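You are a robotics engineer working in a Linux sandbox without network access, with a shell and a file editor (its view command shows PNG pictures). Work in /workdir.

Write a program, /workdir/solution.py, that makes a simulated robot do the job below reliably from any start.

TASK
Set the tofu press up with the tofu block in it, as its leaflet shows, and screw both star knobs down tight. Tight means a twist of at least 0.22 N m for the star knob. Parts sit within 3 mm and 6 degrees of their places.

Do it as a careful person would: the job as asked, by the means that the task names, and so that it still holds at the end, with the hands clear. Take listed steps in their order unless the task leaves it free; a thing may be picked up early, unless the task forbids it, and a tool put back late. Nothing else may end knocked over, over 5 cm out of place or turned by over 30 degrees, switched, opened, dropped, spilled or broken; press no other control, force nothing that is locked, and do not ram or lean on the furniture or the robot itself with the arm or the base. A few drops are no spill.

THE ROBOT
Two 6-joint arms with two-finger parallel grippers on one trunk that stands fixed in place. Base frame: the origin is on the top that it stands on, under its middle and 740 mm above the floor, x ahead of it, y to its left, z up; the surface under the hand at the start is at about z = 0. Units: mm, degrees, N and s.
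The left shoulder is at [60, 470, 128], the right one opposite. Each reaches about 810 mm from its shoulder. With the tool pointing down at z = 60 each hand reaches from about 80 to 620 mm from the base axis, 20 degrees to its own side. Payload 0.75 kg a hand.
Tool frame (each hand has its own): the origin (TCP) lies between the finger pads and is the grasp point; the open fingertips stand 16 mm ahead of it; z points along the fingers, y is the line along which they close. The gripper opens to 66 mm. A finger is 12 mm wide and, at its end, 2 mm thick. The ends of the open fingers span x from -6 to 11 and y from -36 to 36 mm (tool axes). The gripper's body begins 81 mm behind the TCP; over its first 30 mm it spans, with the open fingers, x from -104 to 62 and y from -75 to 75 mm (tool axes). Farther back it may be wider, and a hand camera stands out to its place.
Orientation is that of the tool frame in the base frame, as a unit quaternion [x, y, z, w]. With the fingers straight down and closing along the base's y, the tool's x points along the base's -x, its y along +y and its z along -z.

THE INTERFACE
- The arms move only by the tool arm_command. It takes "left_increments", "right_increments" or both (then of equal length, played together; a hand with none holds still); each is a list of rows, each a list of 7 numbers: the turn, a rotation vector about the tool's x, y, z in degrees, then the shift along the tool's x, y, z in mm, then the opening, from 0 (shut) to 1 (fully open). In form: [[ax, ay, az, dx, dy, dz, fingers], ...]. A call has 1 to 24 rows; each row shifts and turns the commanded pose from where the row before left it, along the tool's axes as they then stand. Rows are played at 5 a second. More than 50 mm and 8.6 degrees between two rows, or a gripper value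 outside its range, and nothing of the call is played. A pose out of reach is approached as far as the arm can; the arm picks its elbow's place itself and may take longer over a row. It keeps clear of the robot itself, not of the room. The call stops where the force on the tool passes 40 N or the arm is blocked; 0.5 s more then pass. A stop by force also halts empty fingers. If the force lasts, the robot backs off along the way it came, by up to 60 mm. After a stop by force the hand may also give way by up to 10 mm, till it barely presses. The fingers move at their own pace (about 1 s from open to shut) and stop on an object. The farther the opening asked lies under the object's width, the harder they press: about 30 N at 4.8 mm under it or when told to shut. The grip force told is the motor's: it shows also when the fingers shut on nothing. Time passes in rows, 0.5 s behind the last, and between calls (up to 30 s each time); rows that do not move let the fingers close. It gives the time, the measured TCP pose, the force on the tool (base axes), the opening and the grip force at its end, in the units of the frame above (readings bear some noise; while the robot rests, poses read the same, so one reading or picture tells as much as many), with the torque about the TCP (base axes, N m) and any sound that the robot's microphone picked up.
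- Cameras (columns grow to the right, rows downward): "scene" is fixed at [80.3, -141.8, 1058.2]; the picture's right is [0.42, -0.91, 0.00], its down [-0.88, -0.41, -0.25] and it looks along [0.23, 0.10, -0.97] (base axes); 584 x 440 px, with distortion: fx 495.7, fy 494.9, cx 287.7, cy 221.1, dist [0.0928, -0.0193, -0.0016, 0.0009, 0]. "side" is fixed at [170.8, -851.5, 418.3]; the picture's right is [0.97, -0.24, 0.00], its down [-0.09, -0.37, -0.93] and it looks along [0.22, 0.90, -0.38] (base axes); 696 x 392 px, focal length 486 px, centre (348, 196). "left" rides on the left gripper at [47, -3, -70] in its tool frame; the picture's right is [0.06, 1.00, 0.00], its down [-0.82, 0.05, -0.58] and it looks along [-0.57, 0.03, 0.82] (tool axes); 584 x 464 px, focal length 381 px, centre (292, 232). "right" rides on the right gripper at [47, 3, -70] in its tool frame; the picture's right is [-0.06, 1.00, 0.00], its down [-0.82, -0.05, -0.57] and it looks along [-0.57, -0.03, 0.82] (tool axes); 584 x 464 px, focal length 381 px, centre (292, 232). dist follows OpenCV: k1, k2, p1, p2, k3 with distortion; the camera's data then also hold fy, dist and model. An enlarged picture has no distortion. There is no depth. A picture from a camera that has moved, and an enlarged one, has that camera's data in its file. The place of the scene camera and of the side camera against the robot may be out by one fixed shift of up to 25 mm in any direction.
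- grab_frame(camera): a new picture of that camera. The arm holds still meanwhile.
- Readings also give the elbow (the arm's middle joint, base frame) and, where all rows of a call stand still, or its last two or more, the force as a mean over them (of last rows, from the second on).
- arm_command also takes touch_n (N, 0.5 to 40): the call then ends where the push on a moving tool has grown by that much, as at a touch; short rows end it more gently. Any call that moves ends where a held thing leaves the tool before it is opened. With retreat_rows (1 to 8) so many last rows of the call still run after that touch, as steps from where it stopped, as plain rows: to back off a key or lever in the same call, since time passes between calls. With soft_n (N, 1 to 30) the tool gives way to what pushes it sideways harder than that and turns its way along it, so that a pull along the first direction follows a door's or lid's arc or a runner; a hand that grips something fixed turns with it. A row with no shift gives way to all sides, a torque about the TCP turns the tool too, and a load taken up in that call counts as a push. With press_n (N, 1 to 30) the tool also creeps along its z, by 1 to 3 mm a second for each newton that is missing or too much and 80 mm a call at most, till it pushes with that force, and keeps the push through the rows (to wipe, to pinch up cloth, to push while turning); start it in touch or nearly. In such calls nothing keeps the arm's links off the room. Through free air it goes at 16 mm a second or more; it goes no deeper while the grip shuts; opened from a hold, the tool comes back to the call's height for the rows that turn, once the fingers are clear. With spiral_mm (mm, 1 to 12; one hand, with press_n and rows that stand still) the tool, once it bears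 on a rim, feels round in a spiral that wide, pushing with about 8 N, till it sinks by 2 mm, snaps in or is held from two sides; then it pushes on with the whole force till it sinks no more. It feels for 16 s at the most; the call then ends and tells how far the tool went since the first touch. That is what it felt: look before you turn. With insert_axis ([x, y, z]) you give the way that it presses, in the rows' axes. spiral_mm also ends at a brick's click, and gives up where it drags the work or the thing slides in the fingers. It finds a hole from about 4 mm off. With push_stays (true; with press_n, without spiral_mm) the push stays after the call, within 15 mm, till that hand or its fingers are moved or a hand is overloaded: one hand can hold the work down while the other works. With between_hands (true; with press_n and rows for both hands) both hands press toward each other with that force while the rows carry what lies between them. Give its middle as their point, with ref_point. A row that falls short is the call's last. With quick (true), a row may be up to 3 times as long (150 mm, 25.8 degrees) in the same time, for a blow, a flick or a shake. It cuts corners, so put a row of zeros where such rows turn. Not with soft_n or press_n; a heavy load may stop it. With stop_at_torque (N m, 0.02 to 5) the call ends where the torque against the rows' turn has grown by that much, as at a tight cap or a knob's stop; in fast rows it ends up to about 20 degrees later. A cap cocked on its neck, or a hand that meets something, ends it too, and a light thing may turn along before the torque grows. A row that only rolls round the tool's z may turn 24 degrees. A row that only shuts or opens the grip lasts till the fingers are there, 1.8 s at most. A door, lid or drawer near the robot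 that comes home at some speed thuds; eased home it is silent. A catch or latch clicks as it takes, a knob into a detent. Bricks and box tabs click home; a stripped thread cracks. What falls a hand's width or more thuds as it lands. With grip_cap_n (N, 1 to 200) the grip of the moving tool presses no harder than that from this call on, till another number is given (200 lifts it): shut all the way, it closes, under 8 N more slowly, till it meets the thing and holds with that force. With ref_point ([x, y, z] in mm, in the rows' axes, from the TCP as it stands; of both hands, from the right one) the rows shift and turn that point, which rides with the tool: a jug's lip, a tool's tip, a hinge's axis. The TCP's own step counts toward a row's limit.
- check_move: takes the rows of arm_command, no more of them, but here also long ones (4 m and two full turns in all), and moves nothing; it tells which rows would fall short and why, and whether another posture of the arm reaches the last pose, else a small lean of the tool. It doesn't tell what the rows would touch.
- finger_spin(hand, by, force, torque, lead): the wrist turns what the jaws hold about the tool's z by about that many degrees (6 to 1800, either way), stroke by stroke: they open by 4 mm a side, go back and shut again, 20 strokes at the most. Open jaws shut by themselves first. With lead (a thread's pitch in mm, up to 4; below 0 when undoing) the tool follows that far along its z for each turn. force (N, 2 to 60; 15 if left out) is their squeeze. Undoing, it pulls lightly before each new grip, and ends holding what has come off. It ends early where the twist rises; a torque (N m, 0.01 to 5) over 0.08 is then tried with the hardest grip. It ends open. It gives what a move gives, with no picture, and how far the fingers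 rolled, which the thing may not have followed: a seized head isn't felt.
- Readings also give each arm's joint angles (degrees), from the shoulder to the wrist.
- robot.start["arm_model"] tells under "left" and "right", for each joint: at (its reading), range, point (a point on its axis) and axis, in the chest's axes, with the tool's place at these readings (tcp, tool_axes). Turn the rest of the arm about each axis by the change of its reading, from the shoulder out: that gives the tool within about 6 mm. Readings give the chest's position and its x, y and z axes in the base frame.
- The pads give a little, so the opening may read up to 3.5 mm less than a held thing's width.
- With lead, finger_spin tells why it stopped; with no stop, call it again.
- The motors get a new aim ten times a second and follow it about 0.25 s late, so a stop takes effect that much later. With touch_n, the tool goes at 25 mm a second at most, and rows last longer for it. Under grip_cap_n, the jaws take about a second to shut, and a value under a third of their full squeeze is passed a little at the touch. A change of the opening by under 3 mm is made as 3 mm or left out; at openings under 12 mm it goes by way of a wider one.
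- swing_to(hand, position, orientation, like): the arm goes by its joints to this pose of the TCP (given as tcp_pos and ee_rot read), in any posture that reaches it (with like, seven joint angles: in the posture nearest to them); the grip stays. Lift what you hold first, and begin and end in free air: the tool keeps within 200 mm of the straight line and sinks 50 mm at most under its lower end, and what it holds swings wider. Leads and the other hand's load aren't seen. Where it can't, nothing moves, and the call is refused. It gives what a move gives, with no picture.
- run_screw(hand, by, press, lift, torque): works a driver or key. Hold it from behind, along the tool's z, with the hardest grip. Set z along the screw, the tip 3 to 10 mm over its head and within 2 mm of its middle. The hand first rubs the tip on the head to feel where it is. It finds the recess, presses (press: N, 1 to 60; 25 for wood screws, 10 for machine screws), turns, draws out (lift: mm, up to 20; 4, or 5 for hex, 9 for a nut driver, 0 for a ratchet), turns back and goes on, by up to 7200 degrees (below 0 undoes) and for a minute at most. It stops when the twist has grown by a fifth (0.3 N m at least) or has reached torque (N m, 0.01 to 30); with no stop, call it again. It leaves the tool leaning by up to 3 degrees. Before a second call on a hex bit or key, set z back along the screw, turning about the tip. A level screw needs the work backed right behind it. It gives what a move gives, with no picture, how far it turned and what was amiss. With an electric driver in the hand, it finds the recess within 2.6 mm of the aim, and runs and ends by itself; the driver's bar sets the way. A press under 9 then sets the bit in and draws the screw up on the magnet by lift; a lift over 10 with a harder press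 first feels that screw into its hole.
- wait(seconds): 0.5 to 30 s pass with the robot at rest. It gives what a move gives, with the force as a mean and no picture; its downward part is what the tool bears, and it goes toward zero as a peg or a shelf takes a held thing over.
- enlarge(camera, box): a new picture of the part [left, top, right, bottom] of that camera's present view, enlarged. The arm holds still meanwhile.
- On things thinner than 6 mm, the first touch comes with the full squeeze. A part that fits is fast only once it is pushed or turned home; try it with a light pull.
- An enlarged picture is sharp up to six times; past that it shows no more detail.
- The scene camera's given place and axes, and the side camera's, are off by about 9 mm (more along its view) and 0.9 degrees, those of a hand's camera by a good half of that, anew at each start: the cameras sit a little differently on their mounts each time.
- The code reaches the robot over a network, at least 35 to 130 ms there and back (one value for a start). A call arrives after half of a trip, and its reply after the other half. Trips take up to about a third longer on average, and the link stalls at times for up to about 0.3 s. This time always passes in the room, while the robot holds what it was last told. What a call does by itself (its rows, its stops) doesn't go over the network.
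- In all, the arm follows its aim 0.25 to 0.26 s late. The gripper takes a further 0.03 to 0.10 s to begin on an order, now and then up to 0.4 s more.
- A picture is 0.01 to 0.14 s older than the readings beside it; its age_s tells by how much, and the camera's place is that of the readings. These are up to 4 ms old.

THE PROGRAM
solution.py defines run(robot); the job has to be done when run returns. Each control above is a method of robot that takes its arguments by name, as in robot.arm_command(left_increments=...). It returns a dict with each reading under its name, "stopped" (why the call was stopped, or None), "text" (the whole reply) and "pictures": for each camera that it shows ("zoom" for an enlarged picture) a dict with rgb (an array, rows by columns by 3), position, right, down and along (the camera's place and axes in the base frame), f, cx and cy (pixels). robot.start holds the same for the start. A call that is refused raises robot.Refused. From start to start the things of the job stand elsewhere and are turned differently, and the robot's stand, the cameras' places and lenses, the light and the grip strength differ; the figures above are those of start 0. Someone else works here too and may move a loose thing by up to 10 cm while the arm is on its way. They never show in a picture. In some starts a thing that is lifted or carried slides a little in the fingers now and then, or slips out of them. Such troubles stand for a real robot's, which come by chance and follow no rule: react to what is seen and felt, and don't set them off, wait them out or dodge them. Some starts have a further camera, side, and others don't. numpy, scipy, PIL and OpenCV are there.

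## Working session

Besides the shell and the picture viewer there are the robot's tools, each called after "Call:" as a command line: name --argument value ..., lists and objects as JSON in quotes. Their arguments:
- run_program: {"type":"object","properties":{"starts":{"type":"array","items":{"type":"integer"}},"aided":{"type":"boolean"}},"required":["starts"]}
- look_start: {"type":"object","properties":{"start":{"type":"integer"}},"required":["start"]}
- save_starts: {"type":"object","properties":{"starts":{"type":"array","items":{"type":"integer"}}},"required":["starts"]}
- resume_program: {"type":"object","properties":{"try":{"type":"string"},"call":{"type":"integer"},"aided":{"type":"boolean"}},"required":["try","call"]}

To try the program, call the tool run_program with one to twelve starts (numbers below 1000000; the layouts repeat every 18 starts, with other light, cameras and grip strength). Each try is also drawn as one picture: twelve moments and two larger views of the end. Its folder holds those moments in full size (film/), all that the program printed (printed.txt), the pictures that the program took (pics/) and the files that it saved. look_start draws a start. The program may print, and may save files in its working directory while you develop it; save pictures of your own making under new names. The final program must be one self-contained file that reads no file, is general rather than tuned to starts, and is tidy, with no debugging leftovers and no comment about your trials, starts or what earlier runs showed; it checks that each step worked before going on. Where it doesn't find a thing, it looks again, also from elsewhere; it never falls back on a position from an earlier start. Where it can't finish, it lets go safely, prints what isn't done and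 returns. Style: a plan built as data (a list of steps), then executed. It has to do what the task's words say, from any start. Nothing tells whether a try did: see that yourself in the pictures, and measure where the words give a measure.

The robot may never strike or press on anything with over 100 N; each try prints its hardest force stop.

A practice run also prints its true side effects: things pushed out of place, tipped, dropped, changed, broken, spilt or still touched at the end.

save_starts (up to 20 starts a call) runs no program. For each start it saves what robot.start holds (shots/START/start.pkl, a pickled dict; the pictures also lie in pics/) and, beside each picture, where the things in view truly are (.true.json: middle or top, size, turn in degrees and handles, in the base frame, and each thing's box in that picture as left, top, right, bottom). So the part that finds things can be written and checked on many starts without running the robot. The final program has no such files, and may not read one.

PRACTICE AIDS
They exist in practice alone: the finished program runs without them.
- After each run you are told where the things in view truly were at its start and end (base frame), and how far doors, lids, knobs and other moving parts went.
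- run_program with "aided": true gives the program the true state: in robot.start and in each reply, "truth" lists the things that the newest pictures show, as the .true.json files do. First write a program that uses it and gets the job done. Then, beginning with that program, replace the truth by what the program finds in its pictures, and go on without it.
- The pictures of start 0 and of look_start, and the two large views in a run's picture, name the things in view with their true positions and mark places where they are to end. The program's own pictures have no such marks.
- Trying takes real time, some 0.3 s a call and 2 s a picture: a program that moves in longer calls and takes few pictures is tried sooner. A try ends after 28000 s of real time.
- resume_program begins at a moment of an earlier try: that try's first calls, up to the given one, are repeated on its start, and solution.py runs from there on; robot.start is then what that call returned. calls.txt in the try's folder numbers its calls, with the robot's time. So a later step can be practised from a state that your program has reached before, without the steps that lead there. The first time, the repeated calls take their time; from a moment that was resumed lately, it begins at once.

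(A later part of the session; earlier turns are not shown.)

Call:
run_program --starts '[0,1,2,3,4,5]' --aided true

```text
start 0: the program ran to its end; ended at 609 s after 550 calls; force stops 0; side effects: none; picture: runs/086_start0/film.png
truly, at the start (base frame, mm): press base middle [406.0, 10.0, 66.0], turned -83.0 degrees; drip pan middle [366.0, 241.0, 11.0], turned -105.0 degrees; draining grid middle [153.0, 69.0, 19.0], turned -53.0 degrees; tofu block middle [410.0, 428.0, 25.0], turned -78.0 degrees; pressing board middle [441.0, -236.0, 17.0], turned -85.0 degrees; steel collar middle [252.0, -123.0, 4.0], turned 68.0 degrees; spacer sleeve middle [647.0, -235.0, 12.0], turned -127.0 degrees; steel collar middle [179.0, -302.0, 4.0], turned -48.0 degrees; spacer sleeve middle [275.0, -51.0, 12.0], turned -139.0 degrees; star knob middle [323.0, -210.0, 11.0], turned -86.0 degrees; star knob middle [381.0, -415.0, 11.0], turned -90.0 degrees; tofu press leaflet middle [613.0, 43.0, 133.0], turned -90.0 degrees
truly, at the end (base frame, mm): press base middle [406.0, 10.0, 66.0], turned -83.0 degrees; drip pan middle [406.0, 9.0, 31.0], turned -83.0 degrees; draining grid middle [405.0, 9.0, 43.0], turned -83.0 degrees; tofu block middle [406.0, 10.0, 53.0], turned -83.0 degrees; pressing board middle [493.0, -145.0, 21.0], turned -89.0 degrees; steel collar middle [252.0, -123.0, 4.0], turned 68.0 degrees; spacer sleeve middle [647.0, -235.0, 12.0], turned -127.0 degrees; steel collar middle [179.0, -302.0, 4.0], turned -48.0 degrees; spacer sleeve middle [275.0, -51.0, 12.0], turned -139.0 degrees; star knob middle [323.0, -210.0, 11.0], turned -86.0 degrees; star knob middle [381.0, -415.0, 11.0], turned -90.0 degrees; tofu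 dish middle [410.0, 428.0, 5.0], turned -78.0 degrees; salt pot middle [307.0, -790.0, 21.0], turned -90.0 degrees

start 1: the program ran to its end; ended at 13207 s after 7365 calls; force stops 0; side effects: none; picture: runs/086_start1/film.png
truly, at the start (base frame, mm): press base middle [393.0, -30.0, 66.0], turned 100.0 degrees; drip pan middle [151.0, 35.0, 11.0], turned -79.0 degrees; draining grid middle [286.0, 256.0, 19.0], turned -64.0 degrees; tofu block middle [447.0, 409.0, 25.0], turned -65.0 degrees; pressing board middle [454.0, -301.0, 17.0], turned 92.0 degrees; steel collar middle [267.0, -81.0, 4.0], turned -26.0 degrees; spacer sleeve middle [246.0, 53.0, 12.0], turned 87.0 degrees; steel collar middle [372.0, -348.0, 4.0], turned 158.0 degrees; spacer sleeve middle [96.0, -200.0, 12.0], turned -141.0 degrees; star knob middle [189.0, -349.0, 11.0], turned -107.0 degrees; star knob middle [348.0, -231.0, 11.0], turned -116.0 degrees; tofu press leaflet middle [609.0, 53.0, 133.0], turned -92.0 degrees; tofu dish middle [447.0, 409.0, 5.0], turned -65.0 degrees
truly, at the end (base frame, mm): press base middle [393.0, -30.0, 66.0], turned 100.0 degrees; drip pan middle [393.0, -31.0, 31.0], turned -80.0 degrees; draining grid middle [393.0, -31.0, 43.0], turned -80.0 degrees; tofu block middle [394.0, -31.0, 53.0], turned 100.0 degrees; pressing board middle [394.0, -29.0, 91.0], turned 100.0 degrees; steel collar middle [377.0, 59.0, 92.0], turned -114.0 degrees; spacer sleeve middle [410.0, -118.0, 108.0], turned 79.0 degrees; steel collar middle [410.0, -119.0, 92.0], turned -174.0 degrees; spacer sleeve middle [377.0, 59.0, 108.0], turned -104.0 degrees; star knob middle [151.0, -385.0, 11.0], turned 44.0 degrees; star knob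 middle [409.0, -119.0, 131.0], turned 117.0 degrees; tofu dish middle [447.0, 409.0, 5.0], turned -65.0 degrees; salt pot middle [307.0, -790.0, 21.0], turned -90.0 degrees; juice glass middle [397.0, -790.0, 43.0], turned -90.0 degrees
truly, parts that move: light switch rocker turns from -7 (shut) to 7 (open) degrees: 7 at the start, 7 to 7 on the way, 7 at the end

start 2: the program ran to its end; ended at 845 s after 797 calls; force stops 0; side effects: tp tofu was dropped, not set down; tp grid was dropped, not set down; tp plate was dropped, not set down; tp pan was dropped, not set down; picture: runs/086_start2/film.png
truly, at the start (base frame, mm): press base middle [406.0, -10.0, 66.0], turned -70.0 degrees; drip pan middle [427.0, 209.0, 11.0], turned 16.0 degrees; draining grid middle [210.0, 263.0, 19.0], turned -44.0 degrees; tofu block middle [341.0, 453.0, 25.0], turned -67.0 degrees; pressing board middle [421.0, -331.0, 17.0], turned -7.0 degrees; steel collar middle [178.0, 84.0, 4.0], turned 143.0 degrees; spacer sleeve middle [222.0, -177.0, 12.0], turned -22.0 degrees; steel collar middle [246.0, -29.0, 4.0], turned 5.0 degrees; spacer sleeve middle [287.0, -180.0, 12.0], turned 23.0 degrees; star knob middle [53.0, -219.0, 11.0], turned -8.0 degrees; star knob middle [117.0, -95.0, 11.0], turned 94.0 degrees; tofu press leaflet middle [626.0, 15.0, 133.0], turned -90.0 degrees; tofu dish middle [341.0, 453.0, 5.0], turned -67.0 degrees
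truly, at the end (base frame, mm): press base middle [406.0, -10.0, 66.0], turned -70.0 degrees; drip pan middle [405.0, -10.0, 31.0], turned -70.0 degrees; draining grid middle [406.0, -11.0, 43.0], turned 110.0 degrees; tofu block middle [406.0, -10.0, 53.0], turned -70.0 degrees; pressing board middle [423.0, -228.0, 17.0], turned 22.0 degrees; steel collar middle [178.0, 84.0, 4.0], turned 143.0 degrees; spacer sleeve middle [222.0, -177.0, 12.0], turned -22.0 degrees; steel collar middle [246.0, -29.0, 4.0], turned 5.0 degrees; spacer sleeve middle [287.0, -180.0, 12.0], turned 23.0 degrees; star knob middle [53.0, -219.0, 11.0], turned -8.0 degrees; star knob middle [117.0, -95.0, 11.0], turned 94.0 degrees; tofu dish middle [340.0, 453.0, 5.0], turned -67.0 degrees; salt pot middle [307.0, -790.0, 21.0], turned -90.0 degrees; juice glass middle [397.0, -790.0, 43.0], turned -90.0 degrees

start 3: the program ran to its end; ended at 994 s after 817 calls; force stops 0; side effects: tp pan was dropped, not set down; tp tofu was dropped, not set down; tp grid was dropped, not set down; tp plate was dropped, not set down; picture: runs/086_start3/film.png
truly, at the start (base frame, mm): press base middle [314.0, 2.0, 66.0], turned 84.0 degrees; drip pan middle [442.0, 417.0, 11.0], turned -71.0 degrees; draining grid middle [190.0, 292.0, 19.0], turned 24.0 degrees; tofu block middle [255.0, 448.0, 25.0], turned -83.0 degrees; pressing board middle [485.0, -304.0, 17.0], turned 69.0 degrees; steel collar middle [132.0, -119.0, 4.0], turned 142.0 degrees; spacer sleeve middle [314.0, -337.0, 12.0], turned -124.0 degrees; steel collar middle [79.0, 24.0, 4.0], turned -110.0 degrees; spacer sleeve middle [445.0, -64.0, 12.0], turned -142.0 degrees; star knob middle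 [147.0, -212.0, 11.0], turned -5.0 degrees; star knob middle [79.0, -261.0, 11.0], turned 135.0 degrees; tofu press leaflet middle [577.0, 61.0, 133.0], turned -89.0 degrees
truly, at the end (base frame, mm): press base middle [314.0, 2.0, 66.0], turned 84.0 degrees; drip pan middle [314.0, 2.0, 31.0], turned -96.0 degrees; draining grid middle [315.0, 2.0, 43.0], turned -95.0 degrees; tofu block middle [314.0, 2.0, 51.0], turned -95.0 degrees; pressing board middle [315.0, 1.0, 87.0], turned 84.0 degrees; steel collar middle [301.0, 77.0, 88.0], turned 150.0 degrees; spacer sleeve middle [314.0, -337.0, 12.0], turned -124.0 degrees; steel collar middle [323.0, 91.0, 93.0], turned -102.0 degrees; spacer sleeve middle [445.0, -64.0, 12.0], turned -142.0 degrees; star knob middle [147.0, -212.0, 11.0], turned -5.0 degrees; star knob middle [79.0, -261.0, 11.0], turned 135.0 degrees; tofu dish middle [255.0, 448.0, 5.0], turned -83.0 degrees; salt pot middle [257.0, -740.0, 21.0], turned -90.0 degrees; juice glass middle [347.0, -740.0, 43.0], turned -90.0 degrees; pepper shaker middle [187.0, -840.0, 31.0], turned -90.0 degrees; oil cruet middle [367.0, -840.0, 46.0], turned -90.0 degrees

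start 4: the program ran to its end; ended at 1420 s after 1777 calls; force stops 0; side effects: none; picture: runs/086_start4/film.png
truly, at the start (base frame, mm): press base middle [397.0, -1.0, 66.0], turned 113.0 degrees; drip pan middle [337.0, 217.0, 11.0], turned -7.0 degrees; draining grid middle [153.0, 90.0, 19.0], turned -102.0 degrees; tofu block middle [267.0, 377.0, 25.0], turned -75.0 degrees; pressing board middle [451.0, -273.0, 17.0], turned -87.0 degrees; steel collar middle [300.0, -221.0, 4.0], turned -68.0 degrees; spacer sleeve middle [183.0, -407.0, 12.0], turned 8.0 degrees; steel collar middle [179.0, -39.0, 4.0], turned -53.0 degrees; spacer sleeve middle [156.0, -310.0, 12.0], turned -88.0 degrees; star knob middle [104.0, -117.0, 11.0], turned -85.0 degrees; star knob middle [351.0, -343.0, 11.0], turned 102.0 degrees; tofu dish middle [267.0, 377.0, 5.0], turned -75.0 degrees
truly, at the end (base frame, mm): press base middle [397.0, -1.0, 66.0], turned 113.0 degrees; drip pan middle [397.0, -1.0, 31.0], turned -66.0 degrees; draining grid middle [397.0, 1.0, 43.0], turned -67.0 degrees; tofu block middle [397.0, 0.0, 53.0], turned -67.0 degrees; pressing board middle [397.0, -1.0, 90.0], turned -67.0 degrees; steel collar middle [433.0, -83.0, 99.0], turned 147.0 degrees; spacer sleeve middle [183.0, -407.0, 12.0], turned 8.0 degrees; steel collar middle [433.0, -83.0, 91.0], turned -69.0 degrees; spacer sleeve middle [156.0, -310.0, 12.0], turned -88.0 degrees; star knob middle [104.0, -117.0, 11.0], turned -85.0 degrees; star knob middle [351.0, -343.0, 11.0], turned 102.0 degrees; tofu dish middle [267.0, 377.0, 5.0], turned -75.0 degrees; juice glass middle [397.0, -790.0, 43.0], turned -90.0 degrees

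start 5: the program ran to its end; ended at 178 s after 175 calls; force stops 0; side effects: none; picture: runs/086_start5/film.png
truly, at the start (base frame, mm): press base middle [404.0, -25.0, 66.0], turned 110.0 degrees; drip pan middle [390.0, 219.0, 11.0], turned -56.0 degrees; draining grid middle [152.0, 68.0, 19.0], turned 53.0 degrees; tofu block middle [251.0, 395.0, 25.0], turned -92.0 degrees; pressing board middle [544.0, -302.0, 17.0], turned -168.0 degrees; steel collar middle [282.0, -213.0, 4.0], turned -35.0 degrees; spacer sleeve middle [232.0, -147.0, 12.0], turned -4.0 degrees; steel collar middle [231.0, -61.0, 4.0], turned -114.0 degrees; spacer sleeve middle [393.0, -386.0, 12.0], turned 155.0 degrees; star knob middle [288.0, -327.0, 11.0], turned 100.0 degrees; star knob middle [363.0, -254.0, 11.0], turned -127.0 degrees; tofu dish middle [251.0, 395.0, 5.0], turned -92.0 degrees; light switch rocker middle [734.0, 450.0, 453.0], turned to 7.0 degrees (shut -7.0, open 7.0)
truly, at the end (base frame, mm): press base middle [404.0, -25.0, 66.0], turned 110.0 degrees; drip pan middle [405.0, -27.0, 34.0], turned -71.0 degrees; draining grid middle [152.0, 68.0, 19.0], turned 53.0 degrees; tofu block middle [251.0, 395.0, 25.0], turned -92.0 degrees; pressing board middle [544.0, -302.0, 17.0], turned -168.0 degrees; steel collar middle [282.0, -213.0, 4.0], turned -35.0 degrees; spacer sleeve middle [232.0, -147.0, 12.0], turned -4.0 degrees; steel collar middle [231.0, -61.0, 4.0], turned -114.0 degrees; spacer sleeve middle [393.0, -386.0, 12.0], turned 155.0 degrees; star knob middle [288.0, -327.0, 11.0], turned 100.0 degrees; star knob middle [363.0, -254.0, 11.0], turned -127.0 degrees; tofu dish middle [251.0, 395.0, 5.0],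 turned -92.0 degrees; salt pot middle [307.0, -790.0, 21.0], turned -90.0 degrees
truly, parts that move: light switch rocker turns from -7 (shut) to 7 (open) degrees: 7 at the start, 7 to 7 on the way, 7 at the end
```

```bash
cd /workdir; ls; ls src; wc -l src/*; ls runs | tail -20
```

```text
build.py
cal.py
cal2.py
cal3.py
devlib.py
dims.py
dims2.py
drift.py
ed.py
ev.py
exp
final.py
fing.py
fit1.py
kd.py
kl
kt
kt2.py
lg
mk.py
mont.py
mv
old
pics
plan_test.py
replay1.py
runs
shots
smoke.py
solution.py
src
start0
t1.py
t2.py
t3.py
t4.py
t5.py
t6.py
t7.py
tmp
tools_list.py
tools_mont.py
tools_reach.py
a_geometry.py
b_shapes.py
c_vision.py
d_parts.py
e_belief.py
f_rig.py
g_survey.py
h_handler.py
i_job.py
j_knobs.py
k_plan.py
   123 src/a_geometry.py
   138 src/b_shapes.py
   349 src/c_vision.py
   224 src/d_parts.py
   200 src/e_belief.py
   291 src/f_rig.py
   163 src/g_survey.py
   338 src/h_handler.py
   203 src/i_job.py
   243 src/j_knobs.py
    88 src/k_plan.py
  2360 total
083_start10
083_start7
083_start8
083_start9
084_start10
084_start11
084_start12
084_start13
084_start7
084_start8
085_start11
085_start12
085_start13
085_start8
086_start0
086_start1
086_start2
086_start3
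086_start4
086_start5
```

```bash
cd /workdir; for s in 1 5; do echo == $s; grep "^# @\|Setback" runs/086_start$s/fits.txt | cut -c1-200 | head -120; tail -5 runs/086_start$s/printed.txt | cut -c1-300; done
```

```text
== 1
# Setback: the drip pan is not where it was
# @ DROP drip pan [107.  85. 104.] in base [-166. -270.  104.] call 96
# Setback: the drip pan slipped out of the fingers
# @  recovered drip pan found True tilt 0 0 [105.  89.  11.] true [([97.0, 89.0, 11.0], 0)]
# @ DROP draining grid [262. 201.  99.] in base [-254.  -97.   99.] call 186
# Setback: the draining grid slipped out of the fingers
# @  recovered draining grid found True tilt 0 0 [262. 199.  19.] true [([253.0, 200.0, 19.0], 0)]
# @ DROP pressing board [ 456. -302.  111.] in base [277.   2. 111.] call 402
# Setback: the pressing board slipped out of the fingers
# @  recovered pressing board found True tilt 0 0 [ 458. -304.   17.] true [([448.0, -303.0, 17.0], 0)]
# @ DROP steel collar [ 375. -351.   83.] in base [310. -86.  84.] call 515
# Setback: the steel collar slipped out of the fingers
# @  recovered steel collar found True tilt 0 0 [ 374. -353.    4.] true [([267.0, -81.0, 4.0], 0), ([364.0, -352.0, 4.0], 0)]
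# @ DROP steel collar [316. -35. 193.] in base [-11. -87. 194.] call 617
# Setback: the steel collar slipped out of the fingers
# @  recovered steel collar found True tilt 0 0 [315. -34.   4.] true [([305.0, -34.0, 4.0], 0), ([410.0, -119.0, 92.0], 0)]
# @ DROP spacer sleeve [ 219. -174.  185.] in base [ 108. -208.  186.] call 716
# Setback: the spacer sleeve slipped out of the fingers
# @  recovered spacer sleeve found True tilt 90 0 [ 331. -255.   10.] true [([246.0, 53.0, 12.0], 0), ([321.0, -254.0, 10.0], 90)]
# @ DROP spacer sleeve [256.  49.  75.] in base [-105. -130.   75.] call 776
# Setback: the spacer sleeve slipped out of the fingers
# @  recovered spacer sleeve found True tilt 0 0 [254.  51.  12.] true [([245.0, 51.0, 12.0], 0), ([321.0, -254.0, 10.0], 90)]
# @  recovered spacer sleeve found True tilt 90 0 [ 331. -255.   10.] true [([245.0, 51.0, 12.0], 0), ([321.0, -254.0, 10.0], 90)]
# Setback: no hand can take the spacer sleeve to its place
# @  recovered spacer sleeve found True tilt 90 0 [138. -29.  10.] true [([410.0, -118.0, 108.0], 0), ([129.0, -28.0, 10.0], 90)]
# @ DROP star knob [ 200. -325.   37.] in base [ 255. -252.   38.] call 1295
# Setback: the star knob slipped out of the fingers
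# @  recovered star knob found True tilt 90 14 [360. -93.  90.] true [([151.0, -385.0, 11.0], 180), ([409.0, -119.0, 131.0], 0)]
# Setback: the star knob is not where it was
# @  recovered star knob found True tilt 57 12 [ 370. -159.   17.] true [([151.0, -385.0, 11.0], 180), ([409.0, -119.0, 131.0], 0)]
# Setback: the star knob is not where it was
# @  recovered star knob found True tilt 90 12 [ 361. -101.   89.] true [([151.0, -385.0, 11.0], 180), ([409.0, -119.0, 131.0], 0)]
# Setback: the star knob is not where it was
# @  recovered star knob found True tilt 57 7 [ 397. -155.   16.] true [([151.0, -385.0, 11.0], 180), ([409.0, -119.0, 131.0], 0)]
# Setback: the star knob is not where it was
# @  recovered star knob found True tilt 90 13 [358. -92.  90.] true [([151.0, -385.0, 11.0], 180), ([409.0, -119.0, 131.0], 0)]
# Setback: the star knob is not where it was
# @  recovered star knob found True tilt 57 5 [ 391. -155.   17.] true [([151.0, -385.0, 11.0], 180), ([409.0, -119.0, 131.0], 0)]
# Setback: no hand can take the star knob to its place
Setback: the star knob is not where it was
@  recovered star knob found True tilt 57 5 [ 391. -155.   17.] true [([151.0, -385.0, 11.0], 180), ([409.0, -119.0, 131.0], 0)]
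Setback: no hand can take the star knob to its place
GAVE UP
                                                                                                                                                                                                                                                                                                            
== 5
# @ DROP drip pan [411. -28. 133.] in base [  4.   6. 133.] call 72
# Setback: the drip pan slipped out of the fingers
# @  recovered drip pan found True tilt 0 0 [412. -25.  11.] true [([405.0, -27.0, 34.0], 2)]
# Setback: no hand can take the drip pan to its place
# @  recovered drip pan found True tilt 0 0 [412. -25.  12.] true [([405.0, -27.0, 34.0], 2)]
# Setback: no hand can take the drip pan to its place
# @  recovered drip pan found True tilt 0 0 [411. -25.  12.] true [([405.0, -27.0, 34.0], 2)]
# Setback: no hand can take the drip pan to its place
# @  recovered drip pan found True tilt 0 0 [411. -25.  12.] true [([405.0, -27.0, 34.0], 2)]
# Setback: no hand can take the drip pan to its place
# @  recovered drip pan found True tilt 0 0 [411. -25.  13.] true [([405.0, -27.0, 34.0], 2)]
# Setback: no hand can take the drip pan to its place
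# @  recovered drip pan found True tilt 0 0 [411. -25.  13.] true [([405.0, -27.0, 34.0], 2)]
# Setback: no hand can take the drip pan to its place
Setback: no hand can take the drip pan to its place
@  recovered drip pan found True tilt 0 0 [411. -25.  13.] true [([405.0, -27.0, 34.0], 2)]
Setback: no hand can take the drip pan to its place
GAVE UP
                                                                                                                                                                                                                                                                                                            
```

```bash
cd /workdir; cp solution.py old/solution_086_dev.py; cp -r src old/src_086; cp old/solution_079.py solution.py; python3 -m py_compile solution.py && echo compiled; wc -l solution.py; awk 'length>120' solution.py | wc -l; grep -n "truth\|open(\|imwrite\|pickle\|np.load\|np.save\|DROP\|note(\|trace(\|mark(" solution.py | head; grep -n "^import\|^from" solution.py
```

```text
compiled
2197 solution.py
0
421:        return float(np.sqrt(np.trace(np.linalg.inv(jacobian.T @ jacobian))))
1120:        return float(np.sqrt(np.trace(jacobian @ self.belief.cov @ jacobian.T)))
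9:import contextlib
10:import functools
11:import itertools
12:from collections import Counter, namedtuple
14:import cv2
15:import numpy as np
16:from scipy.spatial import ConvexHull
17:from scipy.spatial.transform import Rotation
```

Call:
run_program --starts '[155,156,157,158]'

```text
start 155: the program ran to its end; ended at 1264 s after 1010 calls; force stops 0; side effects: none; picture: runs/087_start155/film.png
truly, at the start (base frame, mm): press base middle [254.0, 87.0, 66.0], turned 98.0 degrees; drip pan middle [439.0, 309.0, 11.0], turned 91.0 degrees; draining grid middle [237.0, 286.0, 19.0], turned 180.0 degrees; tofu block middle [320.0, 487.0, 25.0], turned -102.0 degrees; pressing board middle [435.0, -205.0, 17.0], turned -94.0 degrees; steel collar middle [121.0, -14.0, 4.0], turned -79.0 degrees; spacer sleeve middle [423.0, 170.0, 12.0], turned -65.0 degrees; steel collar middle [239.0, -76.0, 4.0], turned 72.0 degrees; spacer sleeve middle [255.0, -203.0, 12.0], turned 39.0 degrees; star knob middle [325.0, -291.0, 11.0], turned 112.0 degrees; star knob middle [425.0, 45.0, 11.0], turned 177.0 degrees; tofu press leaflet middle [624.0, 93.0, 133.0], turned -92.0 degrees; tofu dish middle [320.0, 487.0, 5.0], turned -102.0 degrees
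truly, at the end (base frame, mm): press base middle [255.0, 86.0, 66.0], turned 98.0 degrees; drip pan middle [256.0, 86.0, 31.0], turned 98.0 degrees; draining grid middle [256.0, 86.0, 43.0], turned 98.0 degrees; tofu block middle [254.0, 86.0, 53.0], turned 98.0 degrees; pressing board middle [255.0, 86.0, 91.0], turned -82.0 degrees; steel collar middle [243.0, 175.0, 92.0], turned -93.0 degrees; spacer sleeve middle [243.0, 175.0, 108.0], turned -85.0 degrees; steel collar middle [267.0, -3.0, 92.0], turned 36.0 degrees; spacer sleeve middle [267.0, -2.0, 108.0], turned 58.0 degrees; star knob middle [267.0, -3.0, 130.0], turned 112.0 degrees; star knob middle [243.0, 175.0, 130.0], turned 152.0 degrees; tofu dish middle [320.0, 487.0, 5.0], turned -102.0 degrees; salt pot middle [307.0, -740.0, 21.0], turned -90.0 degrees; juice glass middle [397.0, -740.0, 43.0], turned -90.0 degrees; pepper shaker middle [237.0, -840.0, 31.0], turned -90.0 degrees
The press is set up with the tofu in it, and both star knobs are tight.

start 156: the program ran to its end; ended at 1421 s after 1245 calls; force stops 0; side effects: none; picture: runs/087_start156/film.png
truly, at the start (base frame, mm): press base middle [373.0, -27.0, 66.0], turned 179.0 degrees; drip pan middle [408.0, 230.0, 11.0], turned -15.0 degrees; draining grid middle [163.0, 209.0, 19.0], turned -108.0 degrees; tofu block middle [248.0, 422.0, 25.0], turned -90.0 degrees; pressing board middle [258.0, -328.0, 17.0], turned 55.0 degrees; steel collar middle [423.0, -317.0, 4.0], turned 90.0 degrees; spacer sleeve middle [180.0, 64.0, 12.0], turned 35.0 degrees; steel collar middle [430.0, -173.0, 4.0], turned 19.0 degrees; spacer sleeve middle [230.0, -3.0, 12.0], turned -105.0 degrees; star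 knob middle [164.0, -16.0, 11.0], turned 110.0 degrees; star knob middle [214.0, -110.0, 11.0], turned -126.0 degrees; tofu press leaflet middle [622.0, 105.0, 133.0], turned -87.0 degrees; tofu dish middle [248.0, 422.0, 5.0], turned -90.0 degrees
truly, at the end (base frame, mm): press base middle [375.0, -33.0, 66.0], turned 176.0 degrees; drip pan middle [374.0, -33.0, 31.0], turned -4.0 degrees; draining grid middle [375.0, -33.0, 43.0], turned 176.0 degrees; tofu block middle [375.0, -32.0, 53.0], turned 176.0 degrees; pressing board middle [375.0, -32.0, 91.0], turned -4.0 degrees; steel collar middle [285.0, -28.0, 92.0], turned 129.0 degrees; spacer sleeve middle [286.0, -27.0, 108.0], turned 2.0 degrees; steel collar middle [464.0, -39.0, 92.0], turned -10.0 degrees; spacer sleeve middle [463.0, -39.0, 108.0], turned -78.0 degrees; star knob middle [464.0, -39.0, 130.0], turned 81.0 degrees; star knob middle [285.0, -27.0, 130.0], turned -87.0 degrees; tofu dish middle [248.0, 422.0, 5.0], turned -90.0 degrees; salt pot middle [307.0, -790.0, 21.0], turned -90.0 degrees
The press is set up with the tofu in it, and both star knobs are tight.

start 157: the program ran to its end; ended at 1287 s after 1099 calls; force stops 0; side effects: none; picture: runs/087_start157/film.png
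truly, at the start (base frame, mm): press base middle [286.0, 25.0, 66.0], turned -7.0 degrees; drip pan middle [382.0, 229.0, 11.0], turned -120.0 degrees; draining grid middle [229.0, 364.0, 19.0], turned 81.0 degrees; tofu block middle [379.0, 446.0, 25.0], turned -80.0 degrees; pressing board middle [526.0, -348.0, 17.0], turned 168.0 degrees; steel collar middle [327.0, -389.0, 4.0], turned 176.0 degrees; spacer sleeve middle [209.0, -262.0, 12.0], turned 149.0 degrees; steel collar middle [122.0, -252.0, 4.0], turned 111.0 degrees; spacer sleeve middle [185.0, -176.0, 12.0], turned 20.0 degrees; star knob middle [283.0, -156.0, 11.0], turned -25.0 degrees; star knob middle [376.0, -225.0, 11.0], turned -11.0 degrees; tofu press leaflet middle [600.0, 92.0, 133.0], turned -91.0 degrees; tofu dish middle [379.0, 446.0, 5.0], turned -80.0 degrees
truly, at the end (base frame, mm): press base middle [288.0, 29.0, 66.0], turned -3.0 degrees; drip pan middle [287.0, 30.0, 31.0], turned -3.0 degrees; draining grid middle [288.0, 29.0, 43.0], turned -3.0 degrees; tofu block middle [288.0, 29.0, 53.0], turned -3.0 degrees; pressing board middle [287.0, 30.0, 91.0], turned 177.0 degrees; steel collar middle [377.0, 25.0, 92.0], turned -103.0 degrees; spacer sleeve middle [199.0, 34.0, 108.0], turned 170.0 degrees; steel collar middle [198.0, 34.0, 92.0], turned 127.0 degrees; spacer sleeve middle [377.0, 25.0, 108.0], turned -42.0 degrees; star knob middle [198.0, 34.0, 130.0], turned -13.0 degrees; star knob middle [378.0, 24.0, 130.0], turned 57.0 degrees; tofu dish middle [379.0, 446.0, 5.0], turned -80.0 degrees; salt pot middle [307.0, -790.0, 21.0], turned -90.0 degrees; juice glass middle [397.0, -790.0, 43.0], turned -90.0 degrees
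truly, parts that move: light switch rocker turns from -7 (shut) to 7 (open) degrees: 7 at the start, 7 to 7 on the way, 7 at the end
The press is set up with the tofu in it, and both star knobs are tight.

start 158: the program ran to its end; ended at 1391 s after 1130 calls; force stops 0; side effects: none; picture: runs/087_start158/film.png
truly, at the start (base frame, mm): press base middle [331.0, 53.0, 66.0], turned -87.0 degrees; drip pan middle [146.0, 156.0, 11.0], turned -132.0 degrees; draining grid middle [369.0, 273.0, 19.0], turned -29.0 degrees; tofu block middle [416.0, 472.0, 25.0], turned -127.0 degrees; pressing board middle [554.0, -283.0, 17.0], turned 18.0 degrees; steel collar middle [177.0, -8.0, 4.0], turned -172.0 degrees; spacer sleeve middle [96.0, -45.0, 12.0], turned 72.0 degrees; steel collar middle [59.0, -333.0, 4.0], turned 157.0 degrees; spacer sleeve middle [97.0, 10.0, 12.0], turned -100.0 degrees; star knob middle [214.0, -335.0, 11.0], turned -103.0 degrees; star knob middle [285.0, -298.0, 11.0], turned 52.0 degrees; tofu press leaflet middle [576.0, 65.0, 133.0], turned -90.0 degrees
truly, at the end (base frame, mm): press base middle [331.0, 53.0, 66.0], turned -87.0 degrees; drip pan middle [330.0, 53.0, 31.0], turned -87.0 degrees; draining grid middle [332.0, 54.0, 43.0], turned -87.0 degrees; tofu block middle [331.0, 53.0, 53.0], turned 93.0 degrees; pressing board middle [331.0, 53.0, 91.0], turned 93.0 degrees; steel collar middle [327.0, 143.0, 92.0], turned -152.0 degrees; spacer sleeve middle [335.0, -36.0, 108.0], turned 10.0 degrees; steel collar middle [335.0, -36.0, 92.0], turned 155.0 degrees; spacer sleeve middle [326.0, 142.0, 108.0], turned -8.0 degrees; star knob middle [335.0, -37.0, 130.0], turned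 -101.0 degrees; star knob middle [326.0, 143.0, 130.0], turned 89.0 degrees; salt pot middle [257.0, -740.0, 21.0], turned -90.0 degrees; juice glass middle [347.0, -740.0, 43.0], turned -90.0 degrees; tofu dish middle [416.0, 472.0, 5.0], turned -127.0 degrees; oil cruet middle [367.0, -840.0, 46.0], turned -90.0 degrees
truly, parts that move: light switch rocker turns from -7 (shut) to 7 (open) degrees: 7 at the start, 7 to 7 on the way, 7 at the end
The press is set up with the tofu in it, and both star knobs are tight.
```

```bash
cd /workdir; cmp solution.py old/solution_079.py && echo "solution.py is the validated clean build"; ls -d runs/079_* runs/087_*; for d in runs/079_start* runs/087_start*; do echo "$d: $(tr -s ' \n' ' ' < $d/printed.txt | cut -c1-220)"; done; ls runs/087_start155; head -5 runs/087_start155/calls.txt | cut -c1-300; tail -8 runs/087_start155/calls.txt | cut -c1-300; cat ev.py | head -50
```

```text
solution.py is the validated clean build
runs/079_start143
runs/079_start144
runs/079_start145
runs/079_start146
runs/079_start147
runs/079_start148
runs/079_start149
runs/079_start150
runs/079_start151
runs/079_start152
runs/079_start153
runs/079_start154
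runs/087_start155
runs/087_start156
runs/087_start157
runs/087_start158
runs/079_start143: The press is set up with the tofu in it, and both star knobs are tight. 
runs/079_start144: The press is set up with the tofu in it, and both star knobs are tight. 
runs/079_start145: The press is set up with the tofu in it, and both star knobs are tight. 
runs/079_start146: Stopped: no hand can take the spacer sleeve to its place. Not done: put a spacer sleeve on the second rod; put a star knob on the first rod; run the first knob down to its sleeve; put a star knob on the second rod; run t
runs/079_start147: The press is set up with the tofu in it, and both star knobs are tight. 
runs/079_start148: The press is set up with the tofu in it, and both star knobs are tight. 
runs/079_start149: The press is set up with the tofu in it, and both star knobs are tight. 
runs/079_start150: The press is set up with the tofu in it, and both star knobs are tight. 
runs/079_start151: The press is set up with the tofu in it, and both star knobs are tight. 
runs/079_start152: The press is set up with the tofu in it, and both star knobs are tight. 
runs/079_start153: The press is set up with the tofu in it, and both star knobs are tight. 
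runs/079_start154: The press is set up with the tofu in it, and both star knobs are tight. 
runs/087_start155: The press is set up with the tofu in it, and both star knobs are tight. 
runs/087_start156: The press is set up with the tofu in it, and both star knobs are tight. 
runs/087_start157: The press is set up with the tofu in it, and both star knobs are tight. 
runs/087_start158: The press is set up with the tofu in it, and both star knobs are tight. 
calls.txt
film
film.png
pics
printed.txt
solution.py
1 0.9 s arm_command
2 1.9 s arm_command
3 5.0 s arm_command
4 5.1 s grab_frame
5 9.1 s arm_command
1003 1245.2 s arm_command
1004 1247.2 s arm_command
1005 1252.9 s arm_command
1006 1258.3 s arm_command
1007 1259.3 s arm_command
1008 1261.7 s arm_command
1009 1263.0 s arm_command
1010 1264.2 s arm_command
"""ev.py RUNPREFIX: one line for each try: outcome, errors of the parts against the base, setbacks."""
import sys,glob,json,re,numpy as np
Z={'drip pan':31,'draining grid':42.6,'tofu block':52.6,'pressing board':90.6,'steel collar':91.6,'spacer sleeve':107.6,'star knob':130.3}
for d in sorted(glob.glob(f'/workdir/runs/{sys.argv[1]}*'),key=lambda s:int(s.split('start')[-1])):
    try: log=open(d+'/fits.txt').read()
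    except Exception: log=''
    out=d.split('/')[-1]+(' DONE' if '# DONE' in log else ' GAVEUP' if 'GAVE UP' in log else ' CRASH')
    try:
        t=json.load(open(d+'/end.json'));t=t['things'] if isinstance(t,dict) else t
        b=[x for x in t if x['name']=='press base'][0];a=np.radians(b['yaw']);R=np.array([[np.cos(a),np.sin(a)],[-np.sin(a),np.cos(a)]])
        for x in t:
            if x['name'] in Z:
                p=R@(np.array(x['centre'][:2])-b['centre'][:2]);r=x['name'].split()[-1] in('collar','sleeve','knob')
                if r: p[0]=abs(p[0])-90
                e=np.hypot(*p);dz=x['centre'][2]-Z[x['name']];y=0 if r else abs((x['yaw']-b['yaw']+90)%180-90)
                if e>2.2 or abs(dz)>1.2 or y>2.5 or x['tilt']>2: out+=f" [{x['name'].split()[-1]} {e:.1f} dz{dz:.1f} y{y:.0f} t{x['tilt']}]"
    except Exception as e: out+=' (no truth)'
    step='';ev=[]
    for l in log.split('\n'):
        if l.startswith('# =='): step=l.split()[2];calls=l.split()[-3]
        if 'Setback' in l: ev.append(step+':'+l[11:].replace('the ','')[:48])
    homes=log.count('NOTE home');felt=log.count('  felt')
    print(out,'calls',calls if step else '','home',homes,'felt',felt,'|','; '.join(ev))
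    p=open(d+'/printed.txt').read()
    if 'Traceback' in p: print('   ',' / '.join(l.strip()[:130] for l in p[p.index('Traceback'):].split('\n')[1:] if l.strip(' ~^'))[-600:])
```

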